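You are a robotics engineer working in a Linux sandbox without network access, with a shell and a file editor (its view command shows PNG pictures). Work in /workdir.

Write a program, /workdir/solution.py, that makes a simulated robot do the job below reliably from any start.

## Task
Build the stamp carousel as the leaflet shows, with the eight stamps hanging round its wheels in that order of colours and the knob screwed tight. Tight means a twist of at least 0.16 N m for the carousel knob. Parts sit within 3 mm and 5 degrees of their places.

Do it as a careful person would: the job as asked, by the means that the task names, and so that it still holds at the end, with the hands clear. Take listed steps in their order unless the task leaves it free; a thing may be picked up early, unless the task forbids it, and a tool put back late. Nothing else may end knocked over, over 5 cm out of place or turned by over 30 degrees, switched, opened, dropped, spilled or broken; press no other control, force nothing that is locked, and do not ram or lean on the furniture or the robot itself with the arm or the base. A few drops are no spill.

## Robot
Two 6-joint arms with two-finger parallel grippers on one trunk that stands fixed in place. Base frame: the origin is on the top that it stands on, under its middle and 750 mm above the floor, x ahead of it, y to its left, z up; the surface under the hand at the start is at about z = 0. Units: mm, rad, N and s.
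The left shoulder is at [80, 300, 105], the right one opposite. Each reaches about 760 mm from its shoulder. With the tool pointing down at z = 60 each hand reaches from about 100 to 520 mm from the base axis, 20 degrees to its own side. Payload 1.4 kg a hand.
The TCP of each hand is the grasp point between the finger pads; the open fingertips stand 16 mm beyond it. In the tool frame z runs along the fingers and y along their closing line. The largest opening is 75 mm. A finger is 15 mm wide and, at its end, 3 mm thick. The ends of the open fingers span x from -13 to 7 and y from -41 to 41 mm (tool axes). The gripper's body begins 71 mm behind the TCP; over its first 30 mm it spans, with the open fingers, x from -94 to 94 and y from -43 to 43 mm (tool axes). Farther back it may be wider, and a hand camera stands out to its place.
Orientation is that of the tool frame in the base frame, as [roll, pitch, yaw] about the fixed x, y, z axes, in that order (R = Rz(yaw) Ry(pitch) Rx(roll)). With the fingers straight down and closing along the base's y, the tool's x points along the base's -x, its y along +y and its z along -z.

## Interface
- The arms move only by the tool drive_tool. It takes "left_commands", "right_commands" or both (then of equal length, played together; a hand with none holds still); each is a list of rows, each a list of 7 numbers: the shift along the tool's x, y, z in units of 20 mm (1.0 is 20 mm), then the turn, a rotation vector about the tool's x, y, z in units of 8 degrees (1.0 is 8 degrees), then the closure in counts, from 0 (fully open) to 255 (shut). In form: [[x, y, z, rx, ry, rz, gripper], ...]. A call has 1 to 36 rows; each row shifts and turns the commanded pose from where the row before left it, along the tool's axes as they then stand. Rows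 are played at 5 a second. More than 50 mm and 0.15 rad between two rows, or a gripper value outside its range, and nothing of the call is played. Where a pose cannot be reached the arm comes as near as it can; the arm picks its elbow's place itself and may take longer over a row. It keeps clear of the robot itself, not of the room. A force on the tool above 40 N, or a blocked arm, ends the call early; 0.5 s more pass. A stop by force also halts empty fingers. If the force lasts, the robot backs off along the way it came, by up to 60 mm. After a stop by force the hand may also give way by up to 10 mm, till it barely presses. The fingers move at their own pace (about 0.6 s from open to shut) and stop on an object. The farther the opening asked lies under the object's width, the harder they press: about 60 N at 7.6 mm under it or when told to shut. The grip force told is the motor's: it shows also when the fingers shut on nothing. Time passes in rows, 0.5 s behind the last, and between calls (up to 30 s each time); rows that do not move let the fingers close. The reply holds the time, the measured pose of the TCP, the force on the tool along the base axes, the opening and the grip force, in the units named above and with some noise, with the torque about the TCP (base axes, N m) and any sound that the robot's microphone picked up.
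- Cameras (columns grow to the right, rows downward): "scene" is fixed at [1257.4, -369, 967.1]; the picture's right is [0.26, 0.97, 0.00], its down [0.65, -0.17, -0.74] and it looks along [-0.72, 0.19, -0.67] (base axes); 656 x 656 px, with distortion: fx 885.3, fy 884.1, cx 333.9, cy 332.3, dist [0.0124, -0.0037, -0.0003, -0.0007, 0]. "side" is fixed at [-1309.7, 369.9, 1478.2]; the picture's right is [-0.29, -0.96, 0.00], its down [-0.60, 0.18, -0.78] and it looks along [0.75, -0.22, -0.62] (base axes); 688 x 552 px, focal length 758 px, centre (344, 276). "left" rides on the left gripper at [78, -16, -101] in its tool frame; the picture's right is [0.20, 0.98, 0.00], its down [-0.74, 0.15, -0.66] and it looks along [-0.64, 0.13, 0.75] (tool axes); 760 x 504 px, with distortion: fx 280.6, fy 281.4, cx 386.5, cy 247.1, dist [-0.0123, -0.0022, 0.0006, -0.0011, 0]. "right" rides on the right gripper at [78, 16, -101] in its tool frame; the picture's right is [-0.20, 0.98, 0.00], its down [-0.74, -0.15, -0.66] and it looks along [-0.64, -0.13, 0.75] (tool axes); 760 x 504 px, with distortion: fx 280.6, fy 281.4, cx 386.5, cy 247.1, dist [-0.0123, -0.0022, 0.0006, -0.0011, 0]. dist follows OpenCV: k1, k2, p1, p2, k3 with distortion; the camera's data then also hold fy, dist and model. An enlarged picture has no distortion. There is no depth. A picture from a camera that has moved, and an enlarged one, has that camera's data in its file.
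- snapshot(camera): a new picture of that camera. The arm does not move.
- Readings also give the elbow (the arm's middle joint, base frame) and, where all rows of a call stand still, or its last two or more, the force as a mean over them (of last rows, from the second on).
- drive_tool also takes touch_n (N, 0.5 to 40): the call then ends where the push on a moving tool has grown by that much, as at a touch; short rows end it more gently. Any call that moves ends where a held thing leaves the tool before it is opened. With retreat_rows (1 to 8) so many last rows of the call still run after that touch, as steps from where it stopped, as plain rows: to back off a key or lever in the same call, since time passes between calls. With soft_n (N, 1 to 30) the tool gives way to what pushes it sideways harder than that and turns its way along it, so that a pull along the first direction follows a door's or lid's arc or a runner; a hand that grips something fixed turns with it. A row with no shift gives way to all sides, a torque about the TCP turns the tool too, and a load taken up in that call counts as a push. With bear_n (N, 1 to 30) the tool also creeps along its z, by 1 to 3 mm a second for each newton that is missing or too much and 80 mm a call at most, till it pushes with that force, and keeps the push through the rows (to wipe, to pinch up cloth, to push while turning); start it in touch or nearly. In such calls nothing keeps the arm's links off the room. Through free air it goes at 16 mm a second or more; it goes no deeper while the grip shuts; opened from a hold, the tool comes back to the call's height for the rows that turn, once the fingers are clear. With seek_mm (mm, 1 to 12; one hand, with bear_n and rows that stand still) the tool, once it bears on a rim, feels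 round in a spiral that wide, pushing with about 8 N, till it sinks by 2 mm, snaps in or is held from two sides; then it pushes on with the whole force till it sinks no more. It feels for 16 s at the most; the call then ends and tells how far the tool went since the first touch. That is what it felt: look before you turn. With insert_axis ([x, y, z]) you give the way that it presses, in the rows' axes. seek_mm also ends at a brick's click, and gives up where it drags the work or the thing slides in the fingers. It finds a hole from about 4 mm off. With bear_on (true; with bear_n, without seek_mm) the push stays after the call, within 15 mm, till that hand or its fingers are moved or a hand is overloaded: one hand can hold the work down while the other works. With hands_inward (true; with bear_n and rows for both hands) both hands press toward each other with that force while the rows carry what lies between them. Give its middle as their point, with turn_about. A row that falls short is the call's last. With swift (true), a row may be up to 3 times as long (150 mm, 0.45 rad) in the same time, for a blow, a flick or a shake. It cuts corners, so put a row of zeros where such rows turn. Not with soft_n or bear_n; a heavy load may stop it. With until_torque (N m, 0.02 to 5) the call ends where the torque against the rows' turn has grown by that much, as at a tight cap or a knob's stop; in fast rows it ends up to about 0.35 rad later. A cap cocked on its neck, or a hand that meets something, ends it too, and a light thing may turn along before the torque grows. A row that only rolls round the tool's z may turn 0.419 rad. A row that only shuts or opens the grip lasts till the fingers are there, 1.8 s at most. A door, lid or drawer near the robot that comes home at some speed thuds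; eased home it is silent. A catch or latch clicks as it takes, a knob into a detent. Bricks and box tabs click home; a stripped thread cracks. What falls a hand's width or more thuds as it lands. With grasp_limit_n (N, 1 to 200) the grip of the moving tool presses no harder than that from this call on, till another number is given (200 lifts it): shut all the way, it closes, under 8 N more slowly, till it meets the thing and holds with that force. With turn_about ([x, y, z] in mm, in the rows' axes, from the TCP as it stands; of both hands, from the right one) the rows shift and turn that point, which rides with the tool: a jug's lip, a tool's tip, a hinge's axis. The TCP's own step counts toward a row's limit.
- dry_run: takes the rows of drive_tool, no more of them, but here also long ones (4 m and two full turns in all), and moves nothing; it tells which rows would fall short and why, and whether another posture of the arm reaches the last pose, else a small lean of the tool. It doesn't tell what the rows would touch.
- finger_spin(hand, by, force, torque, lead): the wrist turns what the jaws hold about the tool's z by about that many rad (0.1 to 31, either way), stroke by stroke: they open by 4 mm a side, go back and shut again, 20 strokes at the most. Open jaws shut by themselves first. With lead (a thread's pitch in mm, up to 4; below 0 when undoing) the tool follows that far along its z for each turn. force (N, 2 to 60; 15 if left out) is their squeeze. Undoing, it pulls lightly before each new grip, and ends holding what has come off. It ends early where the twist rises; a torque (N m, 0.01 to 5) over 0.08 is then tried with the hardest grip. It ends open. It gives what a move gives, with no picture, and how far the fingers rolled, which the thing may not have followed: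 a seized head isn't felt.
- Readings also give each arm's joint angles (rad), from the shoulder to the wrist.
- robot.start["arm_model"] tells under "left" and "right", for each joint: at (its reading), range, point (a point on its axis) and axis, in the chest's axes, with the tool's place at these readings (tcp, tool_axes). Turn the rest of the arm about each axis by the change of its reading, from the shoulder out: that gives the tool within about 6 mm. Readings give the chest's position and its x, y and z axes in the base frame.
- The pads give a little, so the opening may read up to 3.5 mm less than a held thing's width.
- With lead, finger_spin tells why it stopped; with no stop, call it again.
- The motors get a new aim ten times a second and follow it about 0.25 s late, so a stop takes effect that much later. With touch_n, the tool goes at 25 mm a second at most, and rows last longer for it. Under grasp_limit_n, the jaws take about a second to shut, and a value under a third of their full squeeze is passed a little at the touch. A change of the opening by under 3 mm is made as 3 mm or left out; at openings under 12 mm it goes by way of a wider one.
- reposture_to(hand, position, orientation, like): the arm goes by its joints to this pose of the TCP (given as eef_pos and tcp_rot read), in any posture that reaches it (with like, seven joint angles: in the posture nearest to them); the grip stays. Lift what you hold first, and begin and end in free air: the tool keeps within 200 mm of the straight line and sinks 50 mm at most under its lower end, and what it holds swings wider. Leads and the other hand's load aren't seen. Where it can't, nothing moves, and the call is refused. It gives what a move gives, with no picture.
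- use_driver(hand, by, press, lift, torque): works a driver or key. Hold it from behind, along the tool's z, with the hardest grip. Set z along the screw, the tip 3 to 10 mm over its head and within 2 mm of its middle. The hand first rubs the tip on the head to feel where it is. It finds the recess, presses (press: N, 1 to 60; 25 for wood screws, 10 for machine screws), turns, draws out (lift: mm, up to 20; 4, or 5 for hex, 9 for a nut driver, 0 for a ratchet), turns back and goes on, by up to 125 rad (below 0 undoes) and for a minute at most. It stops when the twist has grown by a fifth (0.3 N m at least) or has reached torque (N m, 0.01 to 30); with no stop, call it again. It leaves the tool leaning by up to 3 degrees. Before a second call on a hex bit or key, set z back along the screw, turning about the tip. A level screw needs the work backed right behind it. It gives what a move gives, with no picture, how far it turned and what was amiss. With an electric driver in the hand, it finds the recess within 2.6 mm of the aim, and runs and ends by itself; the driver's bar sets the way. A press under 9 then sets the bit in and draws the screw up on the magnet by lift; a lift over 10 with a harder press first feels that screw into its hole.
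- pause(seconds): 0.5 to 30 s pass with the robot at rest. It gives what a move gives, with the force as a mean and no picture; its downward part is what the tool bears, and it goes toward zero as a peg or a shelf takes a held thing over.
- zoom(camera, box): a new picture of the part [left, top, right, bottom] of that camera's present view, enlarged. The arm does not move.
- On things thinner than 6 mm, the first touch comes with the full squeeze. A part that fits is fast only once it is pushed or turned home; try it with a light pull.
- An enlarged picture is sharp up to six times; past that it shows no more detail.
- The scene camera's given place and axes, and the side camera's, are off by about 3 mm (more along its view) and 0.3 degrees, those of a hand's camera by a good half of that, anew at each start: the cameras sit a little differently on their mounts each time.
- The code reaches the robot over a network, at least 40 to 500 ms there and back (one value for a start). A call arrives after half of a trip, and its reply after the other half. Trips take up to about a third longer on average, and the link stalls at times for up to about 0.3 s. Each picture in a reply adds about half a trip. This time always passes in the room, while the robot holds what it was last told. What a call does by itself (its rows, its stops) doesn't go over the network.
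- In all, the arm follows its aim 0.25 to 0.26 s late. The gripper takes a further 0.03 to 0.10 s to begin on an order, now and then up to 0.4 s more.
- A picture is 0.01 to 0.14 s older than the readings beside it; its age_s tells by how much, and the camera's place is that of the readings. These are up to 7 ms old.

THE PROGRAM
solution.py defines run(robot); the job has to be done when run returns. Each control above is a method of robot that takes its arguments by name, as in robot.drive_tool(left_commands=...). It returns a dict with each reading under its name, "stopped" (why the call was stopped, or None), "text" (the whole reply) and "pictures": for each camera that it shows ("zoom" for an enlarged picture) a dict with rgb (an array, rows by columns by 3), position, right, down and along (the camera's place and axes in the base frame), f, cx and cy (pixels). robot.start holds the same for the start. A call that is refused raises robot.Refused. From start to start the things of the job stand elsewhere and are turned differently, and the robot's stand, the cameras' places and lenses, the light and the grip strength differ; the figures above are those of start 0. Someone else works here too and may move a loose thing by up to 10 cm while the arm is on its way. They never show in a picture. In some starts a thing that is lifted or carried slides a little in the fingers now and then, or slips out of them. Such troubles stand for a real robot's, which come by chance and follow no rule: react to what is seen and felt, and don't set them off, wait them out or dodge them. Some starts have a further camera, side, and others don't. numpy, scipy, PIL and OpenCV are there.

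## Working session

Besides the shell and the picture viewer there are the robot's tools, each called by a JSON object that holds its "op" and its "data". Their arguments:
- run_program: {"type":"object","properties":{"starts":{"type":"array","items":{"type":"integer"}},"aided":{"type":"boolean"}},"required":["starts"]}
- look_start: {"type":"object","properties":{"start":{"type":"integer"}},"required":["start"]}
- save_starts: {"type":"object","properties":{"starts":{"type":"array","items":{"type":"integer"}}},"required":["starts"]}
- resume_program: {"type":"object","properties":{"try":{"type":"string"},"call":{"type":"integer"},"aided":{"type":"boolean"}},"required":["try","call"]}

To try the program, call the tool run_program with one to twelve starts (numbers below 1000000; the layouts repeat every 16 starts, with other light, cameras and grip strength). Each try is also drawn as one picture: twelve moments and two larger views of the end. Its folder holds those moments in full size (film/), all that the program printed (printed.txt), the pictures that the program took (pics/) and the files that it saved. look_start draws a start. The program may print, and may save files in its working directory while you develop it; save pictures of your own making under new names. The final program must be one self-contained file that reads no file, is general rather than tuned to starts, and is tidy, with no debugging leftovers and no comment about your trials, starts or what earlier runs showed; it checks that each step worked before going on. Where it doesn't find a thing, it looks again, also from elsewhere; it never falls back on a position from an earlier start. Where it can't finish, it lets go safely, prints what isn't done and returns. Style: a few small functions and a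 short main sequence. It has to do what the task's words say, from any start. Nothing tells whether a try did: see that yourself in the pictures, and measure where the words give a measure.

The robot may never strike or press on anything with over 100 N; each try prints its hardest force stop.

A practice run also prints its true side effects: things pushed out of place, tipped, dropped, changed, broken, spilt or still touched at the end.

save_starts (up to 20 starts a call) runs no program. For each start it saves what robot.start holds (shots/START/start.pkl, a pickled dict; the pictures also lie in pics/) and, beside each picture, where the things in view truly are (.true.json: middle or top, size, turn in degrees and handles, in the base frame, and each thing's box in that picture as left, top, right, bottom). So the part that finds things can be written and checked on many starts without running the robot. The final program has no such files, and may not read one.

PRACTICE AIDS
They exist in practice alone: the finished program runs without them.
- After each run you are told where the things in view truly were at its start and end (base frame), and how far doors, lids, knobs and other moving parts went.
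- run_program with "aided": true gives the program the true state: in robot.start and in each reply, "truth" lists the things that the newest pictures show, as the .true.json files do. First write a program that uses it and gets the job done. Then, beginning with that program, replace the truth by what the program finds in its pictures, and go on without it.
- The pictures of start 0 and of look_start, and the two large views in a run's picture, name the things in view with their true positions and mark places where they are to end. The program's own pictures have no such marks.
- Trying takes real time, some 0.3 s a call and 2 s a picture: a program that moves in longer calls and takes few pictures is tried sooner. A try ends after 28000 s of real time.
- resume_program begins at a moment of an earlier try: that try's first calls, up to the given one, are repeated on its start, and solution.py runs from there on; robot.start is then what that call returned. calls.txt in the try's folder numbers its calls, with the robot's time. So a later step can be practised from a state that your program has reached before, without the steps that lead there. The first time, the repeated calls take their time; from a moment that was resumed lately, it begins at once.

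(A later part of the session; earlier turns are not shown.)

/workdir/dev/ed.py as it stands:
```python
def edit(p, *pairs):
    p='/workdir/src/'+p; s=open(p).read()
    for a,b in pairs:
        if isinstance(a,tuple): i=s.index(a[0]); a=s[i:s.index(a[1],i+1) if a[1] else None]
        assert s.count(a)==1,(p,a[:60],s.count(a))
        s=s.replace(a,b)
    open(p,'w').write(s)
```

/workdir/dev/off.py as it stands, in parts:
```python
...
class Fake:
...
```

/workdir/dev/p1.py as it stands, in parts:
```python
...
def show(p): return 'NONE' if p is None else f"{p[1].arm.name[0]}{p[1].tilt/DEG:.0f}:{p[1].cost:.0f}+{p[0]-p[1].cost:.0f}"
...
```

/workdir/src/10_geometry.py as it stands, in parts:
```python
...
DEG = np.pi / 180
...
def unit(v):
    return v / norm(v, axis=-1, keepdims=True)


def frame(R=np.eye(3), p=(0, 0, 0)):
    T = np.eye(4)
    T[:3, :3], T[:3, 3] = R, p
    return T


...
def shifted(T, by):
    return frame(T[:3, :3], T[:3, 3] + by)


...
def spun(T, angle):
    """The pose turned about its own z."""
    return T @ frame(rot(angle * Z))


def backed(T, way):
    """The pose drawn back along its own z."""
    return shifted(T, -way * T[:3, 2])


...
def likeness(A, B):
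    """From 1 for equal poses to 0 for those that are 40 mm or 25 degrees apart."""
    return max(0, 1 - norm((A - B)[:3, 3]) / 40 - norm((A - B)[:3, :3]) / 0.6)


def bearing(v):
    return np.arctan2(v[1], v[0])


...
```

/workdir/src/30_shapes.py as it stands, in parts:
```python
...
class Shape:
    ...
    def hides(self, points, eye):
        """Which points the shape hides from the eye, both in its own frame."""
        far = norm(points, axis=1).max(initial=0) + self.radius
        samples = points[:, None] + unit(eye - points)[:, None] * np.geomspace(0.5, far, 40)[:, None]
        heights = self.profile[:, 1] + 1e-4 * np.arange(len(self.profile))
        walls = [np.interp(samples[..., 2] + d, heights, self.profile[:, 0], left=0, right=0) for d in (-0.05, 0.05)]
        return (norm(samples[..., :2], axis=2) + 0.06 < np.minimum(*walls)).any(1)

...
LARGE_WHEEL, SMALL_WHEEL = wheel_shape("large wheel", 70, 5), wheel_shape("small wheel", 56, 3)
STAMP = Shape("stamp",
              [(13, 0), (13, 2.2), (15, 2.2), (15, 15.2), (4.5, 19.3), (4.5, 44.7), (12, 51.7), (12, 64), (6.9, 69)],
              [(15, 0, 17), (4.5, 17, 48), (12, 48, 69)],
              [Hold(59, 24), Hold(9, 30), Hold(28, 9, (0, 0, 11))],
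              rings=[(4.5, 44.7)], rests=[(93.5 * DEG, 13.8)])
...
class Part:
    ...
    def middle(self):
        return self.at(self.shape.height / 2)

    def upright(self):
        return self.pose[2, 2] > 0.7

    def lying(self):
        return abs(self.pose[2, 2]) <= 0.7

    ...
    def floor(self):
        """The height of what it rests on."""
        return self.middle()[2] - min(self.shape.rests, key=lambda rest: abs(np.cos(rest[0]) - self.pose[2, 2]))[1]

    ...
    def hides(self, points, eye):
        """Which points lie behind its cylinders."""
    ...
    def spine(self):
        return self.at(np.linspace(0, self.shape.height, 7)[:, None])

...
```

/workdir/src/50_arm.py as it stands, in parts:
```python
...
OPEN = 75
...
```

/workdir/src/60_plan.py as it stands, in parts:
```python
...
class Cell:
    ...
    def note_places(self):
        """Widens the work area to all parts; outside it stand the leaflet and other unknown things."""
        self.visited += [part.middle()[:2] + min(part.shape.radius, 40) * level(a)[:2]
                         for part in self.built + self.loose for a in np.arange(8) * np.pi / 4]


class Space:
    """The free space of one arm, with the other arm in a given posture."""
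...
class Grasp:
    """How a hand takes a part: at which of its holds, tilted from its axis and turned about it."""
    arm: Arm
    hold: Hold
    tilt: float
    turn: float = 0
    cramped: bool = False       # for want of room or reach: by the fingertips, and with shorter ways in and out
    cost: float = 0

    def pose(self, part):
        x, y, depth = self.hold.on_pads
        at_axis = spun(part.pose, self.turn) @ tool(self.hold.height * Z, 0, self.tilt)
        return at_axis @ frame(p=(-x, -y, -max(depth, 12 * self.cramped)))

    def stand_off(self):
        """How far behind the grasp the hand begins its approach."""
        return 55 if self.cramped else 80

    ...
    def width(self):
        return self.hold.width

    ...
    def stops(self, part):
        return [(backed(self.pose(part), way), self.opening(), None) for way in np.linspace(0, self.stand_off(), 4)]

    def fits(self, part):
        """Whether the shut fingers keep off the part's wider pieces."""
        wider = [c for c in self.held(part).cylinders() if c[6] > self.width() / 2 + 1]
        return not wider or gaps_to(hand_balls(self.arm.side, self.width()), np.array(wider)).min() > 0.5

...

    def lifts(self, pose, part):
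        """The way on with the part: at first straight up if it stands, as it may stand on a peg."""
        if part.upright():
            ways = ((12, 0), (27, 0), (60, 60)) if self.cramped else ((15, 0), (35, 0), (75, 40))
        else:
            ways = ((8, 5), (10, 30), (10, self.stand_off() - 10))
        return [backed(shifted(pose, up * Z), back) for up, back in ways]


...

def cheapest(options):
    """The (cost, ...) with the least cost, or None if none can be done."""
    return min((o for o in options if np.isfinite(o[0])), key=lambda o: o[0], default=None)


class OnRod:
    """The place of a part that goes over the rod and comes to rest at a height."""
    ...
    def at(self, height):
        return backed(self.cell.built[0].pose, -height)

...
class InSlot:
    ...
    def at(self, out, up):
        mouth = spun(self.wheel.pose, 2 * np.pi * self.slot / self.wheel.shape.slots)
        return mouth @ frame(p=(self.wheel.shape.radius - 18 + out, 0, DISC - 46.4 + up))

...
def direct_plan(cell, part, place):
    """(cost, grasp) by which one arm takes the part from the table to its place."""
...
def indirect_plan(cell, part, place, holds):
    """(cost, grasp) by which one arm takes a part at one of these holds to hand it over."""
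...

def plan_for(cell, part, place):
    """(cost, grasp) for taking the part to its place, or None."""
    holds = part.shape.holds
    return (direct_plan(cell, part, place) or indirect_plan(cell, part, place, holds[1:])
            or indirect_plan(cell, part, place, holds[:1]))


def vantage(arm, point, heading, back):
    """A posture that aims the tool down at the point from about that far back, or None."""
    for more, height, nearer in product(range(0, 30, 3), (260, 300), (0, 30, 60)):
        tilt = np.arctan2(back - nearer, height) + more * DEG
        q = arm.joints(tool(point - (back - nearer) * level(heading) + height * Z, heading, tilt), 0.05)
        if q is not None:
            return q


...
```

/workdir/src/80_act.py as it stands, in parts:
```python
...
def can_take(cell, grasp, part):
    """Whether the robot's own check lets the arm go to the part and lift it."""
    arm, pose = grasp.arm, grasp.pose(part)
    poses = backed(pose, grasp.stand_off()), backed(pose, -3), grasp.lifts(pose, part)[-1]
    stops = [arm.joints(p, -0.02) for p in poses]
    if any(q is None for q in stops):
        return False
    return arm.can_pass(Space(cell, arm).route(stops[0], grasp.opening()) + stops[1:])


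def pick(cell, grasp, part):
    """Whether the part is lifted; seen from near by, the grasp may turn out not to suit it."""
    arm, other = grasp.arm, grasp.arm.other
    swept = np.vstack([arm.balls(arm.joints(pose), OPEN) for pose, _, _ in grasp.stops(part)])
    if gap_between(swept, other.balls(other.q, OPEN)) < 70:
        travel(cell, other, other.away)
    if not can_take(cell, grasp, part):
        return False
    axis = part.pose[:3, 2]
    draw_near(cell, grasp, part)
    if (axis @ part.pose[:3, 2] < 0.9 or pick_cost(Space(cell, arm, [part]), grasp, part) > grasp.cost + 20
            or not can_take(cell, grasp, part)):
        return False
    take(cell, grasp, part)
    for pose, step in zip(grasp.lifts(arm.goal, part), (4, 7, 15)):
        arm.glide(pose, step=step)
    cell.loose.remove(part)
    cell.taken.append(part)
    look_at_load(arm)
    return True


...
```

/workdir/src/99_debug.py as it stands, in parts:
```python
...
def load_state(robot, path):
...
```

```bash
cd /workdir/dev && grep -h "wheel" /tmp/m[AB].txt | grep slip | awk '{print $1,$2,$(NF-3),$(NF-2),$(NF-1)}' | tr '\n' ';'; echo; grep -h "slip" /tmp/m[AB].txt | grep -v "wheel\|tube\|knob" | awk '{print $1,$(NF-3),$(NF-2),$(NF-1),$NF}' | tr '\n' ';'; echo;  grep -h "slip" /tmp/m[AB].txt | grep "tube\|knob" | awk '{print $5,$(NF-2),$(NF-1)}' | tr '\n' ';'
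```

```text
0 L13 gap87 h17 r40:6+-32;3 L12 gap12 h17 r40:6+7;11 L2 gap50 h17 r35:7+7;43 L8 gap88 h17 r40:6+-33;44 L10 gap60 h17 l30:7+7;52 L15 gap54 h17 r40:7+-32;57 L1 gap73 h17 r30:6+-33;86 L15 gap61 h17 r35:6+-33;97 L2 gap74 h17 r40:6+-33;1000 L3 gap46 h17 r40:6+-32;1001 L14 gap85 h17 r40:6+-33;1002 L9 gap22 h17 r40:6+-32;1003 L4 gap43 h17 l30:7+7;1004 L11 gap45 h17 l25:6+7;1005 L6 gap61 h17 r40:7+-32;1006 L8 gap87 h17 r40:6+-32;1007 L0 gap77 h17 r35:6+-33;1008 L5 gap71 h17 r40:6+-32;1009 L11 gap72 h17 l30:7+7;1010 L11 gap102 h17 l30:7+7;1011 L4 gap30 h17 l35:7+7;1012 L11 gap20 h17 l30:6+7;1013 L2 gap28 h17 r35:6+-33;1014 L9 gap21 h17 r40:6+-32;1015 L9 gap35 h17 l30:7+7;1016 L10 gap10 h17 l30:8+7;1017 L15 gap68 h17 r40:7+-32;1018 L14 gap44 h17 r35:6+-32;1019 L5 gap73 h17 r40:8+7;107 L1 gap28 h17 r30:6+-32;111 L7 gap30 h17 l30:6+7;121 L4 gap43 h17 l35:6+-33;123 L0 gap95 h17 r40:6+-32;128 L11 gap74 h17 l30:6+-33;131 L7 gap67 h17 r30:6+-32;136 L15 gap28 h17 r35:7+7;
2 gap19 h28 r105:5+41 3s;6 gap47 h28 r95:8+29 4s;9 gap165 h28 r105:7+27 3s;14 gap159 h9 r-85:9+28 2s;17 gap138 h28 r100:5+27 4s;20 gap35 h9 l-90:7+28 3s;21 gap104 h28 r-60:10+35 2s;22 gap34 h28 l-60:9+31 3s;23 gap92 h28 l100:5+26 4s;24 gap16 h9 l120:7+23 4s;25 gap1 h28 l105:11+27 6s;26 gap15 h9 r105:11+24 3s;27 gap54 h28 r90:6+32 4s;30 gap22 h28 l90:6+35 4s;31 gap127 h9 r-95:7+26 3s;32 gap49 h28 l105:6+26 4s;33 gap29 h28 r-60:14+33 2s;35 gap20 h9 r125:21+36 3s;36 gap12 h28 l100:10+28 5s;37 gap66 h28 l-60:6+32 3s;38 gap9 h28 l90:10+31 6s;39 gap7 h28 r-60:22+37 3s;40 gap6 h9 l135:7+23 4s;42 gap44 h28 r105:6+28 4s;46 gap170 h28 r100:5+26 4s;48 gap10 h9 r-90:11+27 3s;49 gap26 h9 r-85:6+26 3s;54 gap30 h28 r105:6+28 4s;56 gap117 h9 r-85:6+27 2s;60 gap9 h9 r-90:9+41 3s;67 gap9 h9 l-85:7+28 2s;71 gap66 h28 r100:5+27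 4s;72 gap101 h28 r90:7+30 3s;73 gap11 h28 r105:20+28 3s;74 gap31 h28 r-60:11+39 2s;75 gap39 h9 r110:6+23 4s;77 gap148 h9 r-85:6+28 2s;79 gap134 h28 r105:6+27 3s;80 gap68 h9 r-80:7+34 2s;81 gap99 h28 r-60:6+33 2s;83 gap3 h9 l-85:11+29 2s;90 gap20 h28 l90:7+28 3s;99 gap61 h28 r100:5+32 3s;100 gap80 h28 l95:6+27 4s;102 gap79 h9 r-70:12+27 2s;103 gap27 h28 r105:8+27 3s;104 gap140 h28 l-60:6+32 2s;108 gap95 h28 r90:8+29 3s;114 gap63 h28 r-60:5+42 2s;115 gap12 h9 r100:6+24 3s;117 gap116 h28 r-60:6+32 1s;120 gap78 h9 r-95:5+28 2s;122 gap128 h28 r105:6+27 3s;125 gap96 h28 r95:6+29 3s;129 gap16 h28 r105:15+28 4s;130 gap37 h59 l-90:8+48 11s;137 gap40 h9 r-100:7+27 2s;139 gap22 h28 l105:9+28 3s;
knob h2.5 r-85:6+40;knob h2.5 r-85:20+39;tube h10 l90:8+26;tube h10 r90:9+26;tube gap145 NONE;knob h2.5 r-140:6+40;knob h16! r47:55+13;tube h10 l-85:10+25;knob h2.5 r-155:5+37;tube h10 r-70:11+27;tube h10 r90:8+26;tube h10 l85:9+29;knob h16 r35:6+15;tube h10 r-60:14+28;tube h10! l-65:41+27;knob h2.5 r-140:7+41;tube h10 l105:11+24;knob h2.5 l-90:11+42;knob h2.5 r-85:8+40;tube h10 l-75:12+25;tube h10 r90:18+29;tube h10 l-60:17+30;knob h2.5 r-90:11+39;knob h16 r35:8+15;knob h2.5 r-85:7+40;tube h10 r110:13+24;knob h16 r30:6+15;tube h10 l-80:10+25;tube h10 r-90:9+24;tube h10 l-85:11+24;tube h10 l100:9+24;tube h10 r115:12+22;tube h10 l-70:19+29;knob h16 r115:8+76;tube h10 l90:9+26;tube h10 r90:10+26;tube h10 r-60:18+34;tube h10 r-70:15+28;knob h16 r100:7+66;tube h10 l90:8+26;tube h10 r85:12+28;tube h10 r-75:15+25;tube h10 r90:10+27;tube h10 r-45:16+62;knob h2.5 r-105:8+38;tube h10 r90:20+28;tube h10 r95:9+25;knob h2.5 r-105:8+39;knob h2.5 r-85:7+40;tube h10 r120:19+23;tube h10! r120:44+23;knob h16 r40:6+15;tube h10! r130:63+22;knob h16 l40:9+15;knob gap340 NONE;knob h16 l35:7+15;tube h10 r-90:8+24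;tube h10! r-50:65+43;knob h16 r40:9+15;knob h2.5 r-175:5+37;tube h10 l-95:10+24;
```

```bash
cd /workdir && python3 - <<'EOF'
import sys; sys.path.insert(0,'dev')
from ed import edit
edit('60_plan.py',
("""    cost: float = 0

    def pose(self, part):""","""    roll: float = 0             # a rolled hand reaches farther, but its hold is only good for bringing the part nearer
    cost: float = 0

    def pose(self, part):"""),
("        return at_axis @ frame(p=(-x, -y,","        return spun(at_axis, self.roll) @ frame(p=(-x, -y,"),
(("    def lifts(self","def cheapest"),
'''    def lifts(self, pose, part, others):
        """The way on with the part: at first up if it stands, as it may be on a peg, and away from what it touches."""
        if part.upright():
            ways = ((12, 0), (27, 0), (60, 60)) if self.cramped else ((15, 0), (35, 0), (75, 40))
        else:
            ways = ((8, 5), (10, 30), (10, self.stand_off() - 10))
        touched = [p for p in others if p.shape is STAMP and part.shape.slots and norm(p.at(15) - part.at(0)) < part.shape.radius + 22]
        away = sum(unit((part.middle() - p.middle()) * [1, 1, 0]) for p in touched)
        return [backed(shifted(pose, up * (Z + 0.7 * away)), back) for up, back in ways]


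def pick_cost(space, grasp, part):
    """How awkward it is to take the part from the table so; a hidden part or a makeshift grasp costs more."""
    pose = grasp.pose(part)
    if pose[2, 2] > -0.4:
        return np.inf
    _, low, high = grasp.lifts(pose, part, space.parts)
    held = grasp.held(part)
    lifts = [(low, grasp.width(), held if part.upright() and not grasp.cramped else None), (high, grasp.width(), held)]
    cost = space.cost(grasp.stops(part) + lifts, part.floor())
    if np.isfinite(cost):
        eye = (backed(pose, 35) @ grasp.arm.mount)[:3, 3]
        cost += 8 * np.any([other.hides(part.spine(), eye) for other in space.parts], axis=0).mean()
    return cost + 15 * grasp.cramped


def table_grasps(cell, part, hold, tilts, rolls=(0,)):
    """The grasps by which an arm can lift the part, cheapest first; those that were tried before cost more."""
    turns = np.arange(0, 360, 10) * DEG
    if part.lying():
        turns = bearing(part.pose[2]) + np.add.outer((0, 180), range(-24, 25, 8)).ravel() * DEG
    found = []
    for cramped in (False, True):
        finer = (0, 1.7 * DEG, 3.3 * DEG) if cramped and part.upright() else (0,)
        for arm in cell.arms:
            space = Space(cell, arm, [part], (arm.other.away, OPEN))
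            styles = (Grasp(arm, hold, tilt + more, 0, cramped, roll) for tilt, more, roll in product(tilts, finer, rolls))
            for grasp in (replace(style, turn=turn) for style in styles if style.fits(part) for turn in turns):
                if (worn := sum(likeness(grasp.pose(part), pose) for pose in cell.tried)) < 1.5:
                    grasp.cost = pick_cost(space, grasp, part) + 20 * worn
                    found += [grasp] if np.isfinite(grasp.cost) else []
        if len(found) > 15:
            break
    return sorted(found, key=lambda g: g.cost)


'''),
(("def plan_for(","def vantage"),'''def far_plan(cell, part):
    """(cost, grasp) by which an arm gets at a standing part that is otherwise beyond its reach."""
    tilts, rolls = np.arange(45, 61, 5) * DEG, np.array([-42, -28, 28, 42]) * DEG
    grasps = table_grasps(cell, part, part.shape.holds[0], tilts, rolls) if part.upright() else []
    return cheapest((grasp.cost + 100, grasp) for grasp in grasps)


def plan_for(cell, part, place):
    """(cost, grasp) for taking the part to its place, or None."""
    holds = part.shape.holds
    return (direct_plan(cell, part, place) or indirect_plan(cell, part, place, holds[1:])
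            or indirect_plan(cell, part, place, holds[:1]) or far_plan(cell, part))


'''))
edit('80_act.py',
("grasp.lifts(pose, part)[-1]","grasp.lifts(pose, part, cell.loose)[-1]"),
("grasp.lifts(arm.goal, part)","grasp.lifts(arm.goal, part, cell.loose)"))
EOF
cd dev && cat > s7.py <<'EOF'
from p1 import *
c=load_state(Fake(st),'../runs/050_start2023/state_trouble0.pkl')
p=[p for p in c.loose if p.shape is LARGE_WHEEL][0]
t=time.time(); pl=plan_for(c,p,OnRod(c,73)); print(show(pl),pl and pl[1].cramped,time.time()-t)
c=load_state(Fake(st),'../runs/047_start2018/state_trouble3.pkl')
p=c.loose[0]; print(p.middle(),c.arms[1].shift,c.arms[1].offsets/DEG); P=p.pose
for d in (-40,-20,0,10,20,30,40):
    p.pose=shifted(P,d*X); c.note_places(); t=time.time(); pl=far_plan(c,p)
    print(d,show(pl),pl and (pl[1].cramped,round(pl[1].roll/DEG)),round(time.time()-t))
EOF
python3 s7.py; grep "^found knob" ../runs/047_start2018/debug.txt
```

```text
l25:6+7 False 6.999682188034058
[ 753.96 -318.35   14.81] [2.59 0.05 0.06] [-0.06  0.22 -0.5   1.09  0.63 -2.49]
-40 r45:31+100 (True, -28) 5
-20 r48:35+100 (True, 28) 4
0 r52:42+100 (True, 28) 4
10 NONE None 4
20 NONE None 4
30 NONE None 4
40 NONE None 4
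found knob [ 701.66 -246.12   14.48] [0. 0. 1.] 0.99
found knob [ 701.5  -246.72   14.76] [0. 0. 1.] 0.99
found knob [ 753.96 -318.35   14.81] [0. 0. 1.] 1.0
found knob [ 752.3  -318.7    15.13] [0. 0. 1.] 1.0
found knob [ 755.5  -317.69   15.19] [0. 0. 1.] 1.0
```

```bash
cd /workdir && ls && wc -l src/*.py && cat src/80_act.py
```

```text
build.py
dev
mc
pics
runs
shots
solution.py
src
start0
    98 src/10_geometry.py
    97 src/20_body.py
   176 src/30_shapes.py
   239 src/40_vision.py
   174 src/45_find.py
   193 src/50_arm.py
    29 src/55_calibrate.py
   345 src/60_plan.py
   244 src/70_see.py
   193 src/80_act.py
   113 src/85_knob.py
   134 src/90_main.py
    78 src/99_debug.py
  2113 total
# ---------------------------------------------------------------- handling the parts

def draw_near(cell, grasp, part):
    """Brings the open hand to where its approach begins, and looks."""
    arm = grasp.arm
    arm.opening = grasp.opening()
    travel(cell, arm, arm.joints(backed(grasp.pose(part), grasp.stand_off())))
    spot(cell, arm, part, 6)


def take(cell, grasp, part):
    """Brings the fingers round the part, looking on the way, and shuts them."""
    arm = grasp.arm
    arm.glide(backed(grasp.pose(part), 0.8 * grasp.stand_off()))
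    with arm.way_out(arm.goal, opening=grasp.opening()):
        arm.creep(backed(grasp.pose(part), 32), step=14, tolerance=3)
        spot(cell, arm, part, 2.5)
        arm.creep(grasp.pose(part), step=6, tolerance=1)
        spot(cell, arm, part, 1.5)
        if norm((grasp.pose(part) - arm.pose())[:3, 3]) > 1.6:
            arm.creep(grasp.pose(part), tolerance=1)
        arm.grip(0, grasp.hold.squeeze)
        debug("gripped", arm.name, arm.gap, grasp.width(), arm.reply[arm.name + "_gripper_force"], "off", apply(inv(arm.pose()), grasp.pose(part)[:3, 3]))  # DEBUG
        if not -5 < arm.gap - grasp.width() < 2.5:
            raise Trouble("the fingers did not shut on the part")
    held = part.moved(inv(arm.pose()))
    arm.held, arm.grasp = held.moved(frame(p=-held.at(grasp.hold.height)[1] * Y)), grasp


def can_take(cell, grasp, part):
    """Whether the robot's own check lets the arm go to the part and lift it."""
    arm, pose = grasp.arm, grasp.pose(part)
    poses = backed(pose, grasp.stand_off()), backed(pose, -3), grasp.lifts(pose, part, cell.loose)[-1]
    stops = [arm.joints(p, -0.02) for p in poses]
    if any(q is None for q in stops):
        return False
    return arm.can_pass(Space(cell, arm).route(stops[0], grasp.opening()) + stops[1:])


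def pick(cell, grasp, part):
    """Whether the part is lifted; seen from near by, the grasp may turn out not to suit it."""
    arm, other = grasp.arm, grasp.arm.other
    swept = np.vstack([arm.balls(arm.joints(pose), OPEN) for pose, _, _ in grasp.stops(part)])
    if gap_between(swept, other.balls(other.q, OPEN)) < 70:
        travel(cell, other, other.away)
    if not can_take(cell, grasp, part):
        return False
    axis = part.pose[:3, 2]
    draw_near(cell, grasp, part)
    if (axis @ part.pose[:3, 2] < 0.9 or pick_cost(Space(cell, arm, [part]), grasp, part) > grasp.cost + 20
            or not can_take(cell, grasp, part)):
        return False
    take(cell, grasp, part)
    for pose, step in zip(grasp.lifts(arm.goal, part, cell.loose), (4, 7, 15)):
        arm.glide(pose, step=step)
    cell.loose.remove(part)
    cell.taken.append(part)
    look_at_load(arm)
    return True


def post_watch(cell, arm):
    """Brings the other arm back to its perch."""
    if abs(arm.other.aim - arm.other.perch).max() > 0.01:
        travel(cell, arm, arm.perch)
        travel(cell, arm.other, arm.other.perch)


def let_go(arm, spare=10):
    arm.grip(arm.grasp.width() + spare)
    part, arm.held = arm.load()[0], None
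    return part


def hand_over(cell, giver, place):
    """Passes the held part to the other arm, which takes it by its other end."""
    travel(cell, giver, giver.perch)
    plan = handover_plan(cell, giver.grasp, giver.load()[0], place)
    if not plan:
        raise Trouble("no way to hand the part over")
    _, shown, taking = plan
    travel(cell, giver, giver.joints(giver.grasp.pose(shown)))
    look_at_load(giver)
    part = giver.load()[0]
    draw_near(cell, taking, part)
    take(cell, taking, part)
    let_go(giver)
    giver.glide(backed(giver.goal, 60))
    taking.arm.glide(backed(taking.arm.goal, 30))
    travel(cell, giver, giver.perch)
    look_at_load(taking.arm)
    return taking.arm


def turn_at(arm, place):
    """How the held part is best turned at its place."""
    if not (plan := place.plan(arm.grasp, arm.held)):
        raise Trouble("the part's place is out of reach")
    return plan[1]


def thread(cell, arm, place):
    """Puts the held part over the rod's threaded end, from where it slides down by itself."""
    turn = turn_at(arm, place)

    def over(height):
        return spun(place.at(ROD_TOP + height), turn) @ inv(arm.held.pose)

    travel(cell, arm, arm.joints(over(25)))
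    with arm.way_out(over(25)):
        for look in range(14):
            measure(cell, arm, place.at(ROD_TOP)[:3, 3], 1.5 if look else 4)
            *aside, height = apply(inv(place.at(ROD_TOP)), arm.load()[0].at(0))
            debug("over the rod", np.array([*aside, height]), (inv(place.at(0)) @ arm.load()[0].pose)[:2, 2] / DEG)  # DEBUG
            if height < -5 and norm(aside) < 2.5:
                held, part = arm.held, let_go(arm, 4)
                arm.grip(0)
                if arm.gap < arm.grasp.width() - 5:
                    break
                debug("STUCK on the rod", arm.gap)  # DEBUG
                arm.held = held
                arm.glide(over(0))
            elif height < 8 and norm(aside) < (min(1.1 + 0.15 * look, 1.8) if height > -2 else 2.5):
                arm.creep(over(-8), step=3, tolerance=9, gain=np.array([0.8, 0.8, 0.3]))
            else:
                arm.creep(over(4), step=5, tolerance=0.7)
        else:
            raise Trouble("the part does not go over the rod")
    arm.grip(arm.grasp.opening())
    return replace(part, pose=spun(place.seat(), bearing((inv(place.seat()) @ part.pose)[:, 0])))


def hang(cell, arm, place):
    """Slides the held stamp into its slot and lowers it into the seat."""
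    turn = turn_at(arm, place)

    def at(out, up):
        return spun(place.at(out, up), turn) @ inv(arm.held.pose)

    travel(cell, arm, arm.joints(at(50, 15)))
    with arm.way_out(at(50, 13)):
        for out, reach in ((29, 4), (19, 1.5)):
            measure(cell, arm, place.at(0, 46)[:3, 3], reach)
            debug("before the slot", apply(inv(place.seat()), arm.load()[0].at(40)) - 40 * Z)  # DEBUG
            arm.creep(at(out, 8), step=5, tolerance=0.8)
        arm.creep(at(10, 8), step=4, tolerance=9)
        for _ in range(3):
            arm.creep(at(0, 7), step=3.5, tolerance=1.5, gain=0.5)
            measure(cell, arm, place.at(0, 46)[:3, 3])
            out, aside, _ = apply(inv(place.seat()), arm.load()[0].at(40))
            debug("in the slot", out, aside, _ - 40, arm.miss())  # DEBUG
            if -3.5 < out < 1.5 and abs(aside) < 3:
                break
        else:
            raise Trouble("the stamp did not go into its slot")
        arm.creep(at(0, 2), step=3, tolerance=2, gain=0.5)
    return replace(let_go(arm), pose=place.seat())


def put_down(cell, arm):
    """Puts the held part back as it was, or stands it where a stamp was taken from, and lets go."""
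    space, options, last = Space(cell, arm), [], cell.taken[-1]
    rests = [(frame(p=[*p.middle()[:2], p.floor()]), p.floor()) for p in cell.taken if p.shape in (STAMP, last.shape)]
    for (rest, floor), turn in product([(last.pose, last.floor()), *rests], np.arange(0, 360, 20) * DEG):
        pose = spun(rest, turn) @ inv(arm.held.pose)
        way_out = [(backed(pose, way), arm.grasp.opening(), None) for way in (0, 50)]
        options.append((space.cost([(shifted(pose, 30 * Z), arm.gap, arm.held), *way_out], floor), pose))
    if not (best := cheapest(options)):
        raise Trouble("no place to put the part down")
    travel(cell, arm, arm.joints(shifted(best[1], 30 * Z)))
    arm.creep(shifted(best[1], -3 * Z), tolerance=9, gain=np.array([0.8, 0.8, 0.3]))
    cell.loose.append(let_go(arm))
    arm.glide(backed(arm.goal, 50))
    travel(cell, arm, arm.perch)


def fetch(cell, places):
    """Picks up the handiest of the loose parts that have a place under their name; returns the arm that holds it."""
    for _ in range(30):
        wanted = [part for part in cell.loose if part.name in places]
        plan = cheapest((*plan, part) for part in wanted if (plan := plan_for(cell, part, places[part.name])))
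        if not plan:
            raise Trouble(f"{', '.join(places)}: not to be {'reached' if wanted else 'seen'}")
        _, grasp, part = plan
        debug("plan", part.name, plan[0], grasp.arm.name, (grasp.hold.height, grasp.hold.width), grasp.tilt / DEG, grasp.turn / DEG, grasp.cramped)  # DEBUG
        cell.tried.append(grasp.pose(part))
        if pick(cell, grasp, part):
            post_watch(cell, grasp.arm)
            return grasp.arm
        debug("REFUSED")  # DEBUG
        travel(cell, grasp.arm, grasp.arm.perch)
        post_watch(cell, grasp.arm)
    raise Trouble("no grasp suits the part")
```

```bash
cd /workdir && cat src/60_plan.py
```

```text
# ---------------------------------------------------------------- planning

BOARD = 8           # height of the boards that the parts stand on


class Cell:
    """What stands where: the arms, the parts on the carousel (its foot first) and the loose ones."""

    def __init__(self, robot):
        self.arms = [Arm(robot, name) for name in SIDES]
        self.arms[0].other, self.arms[1].other = self.arms[::-1]
        self.built, self.loose = [], []
        self.taken = []         # the parts as they stood when they were picked up
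        self.tried = []         # the tool poses of the grasps tried since a part was last fitted
        self.visited = [[60, 340], [60, -340], [-30, 0]]
        self.survey_turns = cycle((0, 0.2, -0.2, 0.1, -0.1))
        self.slots = {}         # for each stamp's colour, where it is to hang

    def fitted(self, name):
        return [part for part in self.built if part.name == name]

    def holder(self):
        return next((arm for arm in self.arms if arm.held), None)

    def note_places(self):
        """Widens the work area to all parts; outside it stand the leaflet and other unknown things."""
        self.visited += [part.middle()[:2] + min(part.shape.radius, 40) * level(a)[:2]
                         for part in self.built + self.loose for a in np.arange(8) * np.pi / 4]


class Space:
    """The free space of one arm, with the other arm in a given posture."""

    def __init__(self, cell, arm, without=(), other_at=None):
        self.arm = arm
        self.parts = [p for p in cell.built + cell.loose if p not in without]
        self.blocks = np.vstack([STANDS, *(p.cylinders() for p in self.parts)])
        self.other = arm.other.balls(*(other_at or (arm.other.q, arm.other.gap)))
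        self.sides = ConvexHull(cell.visited).equations

    def room(self, q, gap, held=None, floor=BOARD):
        """The least distance from the arm and what it holds to anything else."""
        balls = self.arm.balls(q, gap)
        if held is not None:
            balls = np.vstack([balls, held.moved(self.arm.pose(q)).balls()])
        low = balls[:, 2] - balls[:, 3]
        outside = (balls[:, :2] @ self.sides[:, :2].T + self.sides[:, 2]).max(1) + balls[:, 3]
        from_shoulder = norm(balls[:, :2] - shoulder_axis(self.arm.side)[:2], axis=1) + balls[:, 3]
        known = np.maximum(35 + 0.4 * low - outside, np.minimum(low - 130, 260 + 0.4 * low - from_shoulder)).min()
        known = max(known, 12 * np.exp(min(known - 12, 0) / 45))
        fingers = 2 * len(FINGER)
        above = min(3 * (low[:fingers].min() - floor) + 3, low[fingers:].min() - 16 - min(floor, 0))
        return min(known, above, gaps_to(balls, self.blocks).min(), gap_between(balls, self.other))

    def cost(self, stops, floor=BOARD):
        """How awkward it is to pass through the stops (pose, gap, held); infinite where it can't be done."""
        postures = []
        for pose, _, _ in stops:
            postures.append(self.arm.joints(pose, 0.02))
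            if postures[-1] is None:
                return np.inf
        postures = np.array(postures)
        room = np.inf
        for q, (_, gap, held) in zip(postures, stops):
            room = min(room, self.room(q, gap, held, floor))
            if room < 2:
                return np.inf
        slack = min((postures - LOW).min(), (HIGH - postures).min(), (postures[:, 2].min() - 0.2) / 4)
        self.least = room, slack  # DEBUG
        return 100 / min(room, 30) + 0.4 / min(slack, 0.3) + (postures[:, 4:] ** 2).sum(1).max()

    def route(self, goal, gap, held=None):
        """Postures that lead to the goal with the most room, backing off and drawing the arm in as far as it helps."""
        arm, start = self.arm, self.arm.aim

        @cache
        def leg(a, b):
            path = np.linspace(a, b, int(abs(np.subtract(b, a)).max() / 0.05) + 2)
            near_end = np.minimum(abs(path - start).max(1), abs(path - goal).max(1))
            return min(self.room(q, gap, held) + max(0, 20 - 80 * d) for q, d in zip(path, near_end)), len(path)

        def rating(stops):
            rooms, lengths = zip(*(leg(tuple(a), tuple(b)) for a, b in zip(stops, stops[1:])))
            return min(*rooms, 35) - 0.04 * sum(lengths), min(rooms)

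        def way_out(q):
            vias = [arm.joints(backed(shifted(arm.pose(q), up * Z), back), 0.02)
                    for up, back in product((0, 50, 110), (0, 50, 100))]
            vias += [q - [*turns, 0, 0, 0] for turns in product((-0.15, 0, 0.15), (0, 0.17), (0, 0.25))]
            vias = [q] + [via for via in vias if via is not None and arm.allows(via, 0)]
            return max(([q, via, np.r_[q[0], AWAY[1:]]] for via in vias), key=rating)[1:]

        stops = [start, goal]
        if rating(stops)[1] < 35:
            vias = way_out(start) + way_out(goal)[::-1]
            stops = max(([start, *compress(vias, used), goal] for used in product((0, 1), repeat=4)), key=rating)
        debug("route", self.arm.name, len(stops) - 1, rating(stops)[1])  # DEBUG
        if rating(stops)[1] < 5:
            raise Trouble("no free way for the arm")
        return stops[1:]


@dataclass
class Grasp:
    """How a hand takes a part: at which of its holds, tilted from its axis and turned about it."""
    arm: Arm
    hold: Hold
    tilt: float
    turn: float = 0
    cramped: bool = False       # for want of room or reach: by the fingertips, and with shorter ways in and out
    roll: float = 0             # a rolled hand reaches farther, but its hold is only good for bringing the part nearer
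    cost: float = 0

    def pose(self, part):
        x, y, depth = self.hold.on_pads
        at_axis = spun(part.pose, self.turn) @ tool(self.hold.height * Z, 0, self.tilt)
        return spun(at_axis, self.roll) @ frame(p=(-x, -y, -max(depth, 12 * self.cramped)))

    def stand_off(self):
        """How far behind the grasp the hand begins its approach."""
        return 55 if self.cramped else 80

    def held(self, part):
        return part.moved(inv(self.pose(part)))

    def width(self):
        return self.hold.width

    def opening(self):
        return self.hold.width + self.hold.spare

    def stops(self, part):
        return [(backed(self.pose(part), way), self.opening(), None) for way in np.linspace(0, self.stand_off(), 4)]

    def fits(self, part):
        """Whether the shut fingers keep off the part's wider pieces."""
        wider = [c for c in self.held(part).cylinders() if c[6] > self.width() / 2 + 1]
        return not wider or gaps_to(hand_balls(self.arm.side, self.width()), np.array(wider)).min() > 0.5

    def suits(self, place):
        """Whether the part in the fingers can be fitted as it is held."""
        held = self.arm.held
        return self.hold == held.shape.holds[0] and 0 <= self.tilt < 65 * DEG and place.plan(self, held)

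    def lifts(self, pose, part, others):
        """The way on with the part: at first up if it stands, as it may be on a peg, and away from what it touches."""
        if part.upright():
            ways = ((12, 0), (27, 0), (60, 60)) if self.cramped else ((15, 0), (35, 0), (75, 40))
        else:
            ways = ((8, 5), (10, 30), (10, self.stand_off() - 10))
        touched = [p for p in others if p.shape is STAMP and part.shape.slots and norm(p.at(15) - part.at(0)) < part.shape.radius + 22]
        away = sum(unit((part.middle() - p.middle()) * [1, 1, 0]) for p in touched)
        return [backed(shifted(pose, up * (Z + 0.7 * away)), back) for up, back in ways]


def pick_cost(space, grasp, part):
    """How awkward it is to take the part from the table so; a hidden part or a makeshift grasp costs more."""
    pose = grasp.pose(part)
    if pose[2, 2] > -0.4:
        return np.inf
    _, low, high = grasp.lifts(pose, part, space.parts)
    held = grasp.held(part)
    lifts = [(low, grasp.width(), held if part.upright() and not grasp.cramped else None), (high, grasp.width(), held)]
    cost = space.cost(grasp.stops(part) + lifts, part.floor())
    if np.isfinite(cost):
        eye = (backed(pose, 35) @ grasp.arm.mount)[:3, 3]
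        cost += 8 * np.any([other.hides(part.spine(), eye) for other in space.parts], axis=0).mean()
    return cost + 15 * grasp.cramped


def table_grasps(cell, part, hold, tilts, rolls=(0,)):
    """The grasps by which an arm can lift the part, cheapest first; those that were tried before cost more."""
    turns = np.arange(0, 360, 10) * DEG
    if part.lying():
        turns = bearing(part.pose[2]) + np.add.outer((0, 180), range(-24, 25, 8)).ravel() * DEG
    found = []
    for cramped in (False, True):
        finer = (0, 1.7 * DEG, 3.3 * DEG) if cramped and part.upright() else (0,)
        for arm in cell.arms:
            space = Space(cell, arm, [part], (arm.other.away, OPEN))
            styles = (Grasp(arm, hold, tilt + more, 0, cramped, roll) for tilt, more, roll in product(tilts, finer, rolls))
            for grasp in (replace(style, turn=turn) for style in styles if style.fits(part) for turn in turns):
                if (worn := sum(likeness(grasp.pose(part), pose) for pose in cell.tried)) < 1.5:
                    grasp.cost = pick_cost(space, grasp, part) + 20 * worn
                    found += [grasp] if np.isfinite(grasp.cost) else []
        if len(found) > 15:
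            break
    return sorted(found, key=lambda g: g.cost)


def cheapest(options):
    """The (cost, ...) with the least cost, or None if none can be done."""
    return min((o for o in options if np.isfinite(o[0])), key=lambda o: o[0], default=None)


class OnRod:
    """The place of a part that goes over the rod and comes to rest at a height."""
    tilts = np.arange(15, 61, 5) * DEG

    def __init__(self, cell, height, twirl=0.0, slot_over=None):
        self.cell, self.height = cell, height
        self.twirl = twirl              # the hand must be free to twirl the part so far
        self.slot_over = slot_over      # a wheel is turned, if it can be, so that a slot lies over this stamp

    def at(self, height):
        return backed(self.cell.built[0].pose, -height)

    def seat(self):
        return self.at(self.height)

    def plan(self, grasp, held):
        """(cost, turn about the rod) for a part held so."""
        space = Space(self.cell, grasp.arm, self.cell.built[:1], (grasp.arm.other.perch, OPEN))

        def cost(turn):
            high = spun(self.at(ROD_TOP + 25), turn) @ inv(held.pose)
            lows = [spun(self.at(max(ROD_TOP - 10, self.height)), turn + more) @ inv(held.pose)
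                    for more in {-self.twirl, self.twirl}]
            stops = [(backed(low, way), grasp.opening(), None) for low in lows for way in (0, 50)]
            return space.cost([(high, grasp.width(), held), *stops]) + 4 * grasp.tilt

        if self.slot_over:
            first = bearing(apply(inv(self.seat()), self.slot_over.middle()))
            turns = first + np.linspace(0, 2 * np.pi, held.shape.slots, endpoint=False)
            if plan := cheapest((cost(turn) - 40, turn) for turn in turns):
                return plan
        return cheapest((cost(turn), turn) for turn in np.arange(0, 360, 10) * DEG)


class InSlot:
    """The place of a stamp in one of a wheel's slots."""
    tilts = np.arange(0, 51, 10) * DEG

    def __init__(self, cell, wheel, slot):
        self.cell, self.wheel, self.slot = cell, wheel, slot

    def at(self, out, up):
        mouth = spun(self.wheel.pose, 2 * np.pi * self.slot / self.wheel.shape.slots)
        return mouth @ frame(p=(self.wheel.shape.radius - 18 + out, 0, DISC - 46.4 + up))

    def seat(self):
        return self.at(0, 0)

    def plan(self, grasp, held):
        """(cost, turn about the stamp's axis) for a stamp held so."""
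        space = Space(self.cell, grasp.arm, (), (grasp.arm.other.perch, OPEN))

        def cost(turn):
            inside, *entering, before = (spun(self.at(*way), turn) @ inv(held.pose)
                                         for way in ((0, 8), (15, 8), (30, 8), (50, 15)))
            way_in = [(pose, grasp.width(), None) for pose in entering] + [(before, grasp.width(), held)]
            way_out = [(backed(inside, way), grasp.width() + 10, None) for way in (0, 30, 60)]
            return space.cost(way_out + way_in)

        return cheapest((cost(turn), turn) for turn in np.arange(0, 360, 10) * DEG)


def direct_plan(cell, part, place):
    """(cost, grasp) by which one arm takes the part from the table to its place."""
    if not part.upright():
        return None
    best = {}
    for grasp in table_grasps(cell, part, part.shape.holds[0], place.tilts):
        best.setdefault((grasp.arm.name, grasp.tilt, grasp.turn if part.shape.slots else 0), grasp)
    plans = [(grasp, place.plan(grasp, grasp.held(part))) for grasp in best.values()]
    return cheapest((grasp.cost + plan[0], grasp) for grasp, plan in plans if plan)


def meetings(cell, giving, part):
    """Poses of the part in which the giving arm can hold out its free end, with their costs."""
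    space = Space(cell, giving.arm, [part], (giving.arm.other.perch, OPEN))
    slopes = (-55, -90, -125) if giving.hold == part.shape.holds[0] else (15, 55, 90)
    found = []
    for x, y, z, slope, aside in product((200, 280), (-50, 50), (170, 250), slopes, (-35, 0, 35)):
        R = rot((aside - 90 * giving.arm.side) * DEG * Z) @ rot(slope * DEG * Y)
        for turn in np.arange(0, 360, 30) * DEG:
            shown = Part(part.shape, spun(frame(R, (x, y, z)), turn))
            pose = giving.pose(shown)
            stops = [(pose, giving.opening(), giving.held(part)), (backed(pose, 60), giving.opening(), None)]
            found.append((space.cost(stops) + z / 100, shown))
    return sorted((o for o in found if np.isfinite(o[0])), key=lambda o: o[0])


def takings(cell, giving, part, place):
    """(cost, grasp) of the other arm's best ways to hold the part: to fit it or, by its other end, to hand it back."""
    taker, holds = giving.arm.other, part.shape.holds
    if giving.hold != holds[0]:
        grasps = [Grasp(taker, holds[0], tilt) for tilt in place.tilts]
        plans = [place.plan(grasp, grasp.held(part)) for grasp in grasps]
    else:
        grasps = [Grasp(taker, hold, tilt * DEG) for hold in holds[1:2] for tilt in (-140, -115, 105, 120)]
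        plans = [grasp.fits(part) and handover_plan(cell, grasp, part, place) for grasp in grasps]
    return sorted(((plan[0], grasp) for plan, grasp in zip(plans, grasps) if plan), key=lambda o: o[0])[:3]


def handover_plan(cell, giving, part, place):
    """(cost, where the part is shown, grasp) by which the other arm takes it over on the way to its place."""
    uses, options = takings(cell, giving, part, place), []
    for cost, shown in meetings(cell, giving, part)[:40] if uses else ():
        space = Space(cell, giving.arm.other, [part], (giving.arm.joints(giving.pose(shown)), giving.width() + 4))
        for (use, grasp), turn in product(uses, np.arange(0, 360, 30) * DEG):
            taking = replace(grasp, turn=turn)
            options.append((cost + use + space.cost(taking.stops(shown)), shown, taking))
    return cheapest(options)


def indirect_plan(cell, part, place, holds):
    """(cost, grasp) by which one arm takes a part at one of these holds to hand it over."""
    tilts = np.arange(-180, 180, 5) * DEG
    grasps = [grasp for hold in holds for grasp in table_grasps(cell, part, hold, tilts)]
    tried = {}
    for giving in sorted(grasps, key=lambda g: g.cost):
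        if tried.setdefault((giving.arm.name, giving.hold, giving.tilt // (30 * DEG)), giving) is giving:
            if plan := handover_plan(cell, giving, part, place):
                return giving.cost + plan[0], giving


def far_plan(cell, part):
    """(cost, grasp) by which an arm gets at a standing part that is otherwise beyond its reach."""
    tilts, rolls = np.arange(45, 61, 5) * DEG, np.array([-42, -28, 28, 42]) * DEG
    grasps = table_grasps(cell, part, part.shape.holds[0], tilts, rolls) if part.upright() else []
    return cheapest((grasp.cost + 100, grasp) for grasp in grasps)


def plan_for(cell, part, place):
    """(cost, grasp) for taking the part to its place, or None."""
    holds = part.shape.holds
    return (direct_plan(cell, part, place) or indirect_plan(cell, part, place, holds[1:])
            or indirect_plan(cell, part, place, holds[:1]) or far_plan(cell, part))


def vantage(arm, point, heading, back):
    """A posture that aims the tool down at the point from about that far back, or None."""
    for more, height, nearer in product(range(0, 30, 3), (260, 300), (0, 30, 60)):
        tilt = np.arctan2(back - nearer, height) + more * DEG
        q = arm.joints(tool(point - (back - nearer) * level(heading) + height * Z, heading, tilt), 0.05)
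        if q is not None:
            return q


def perch_for(arm, foot):
    """A drawn-in posture from which the arm's camera watches the carousel."""
    way = foot.at(0) - shoulder_axis(arm.side)
    postures = [np.array([bearing(way), -42 * DEG, 102 * DEG, pitch, 0, 0]) for pitch in np.arange(50, 86, 2) * DEG]
    return max(postures, key=lambda q: unit(foot.at(0) - arm.pose(q)[:3, 3]) @ arm.pose(q)[:3, 2])
```

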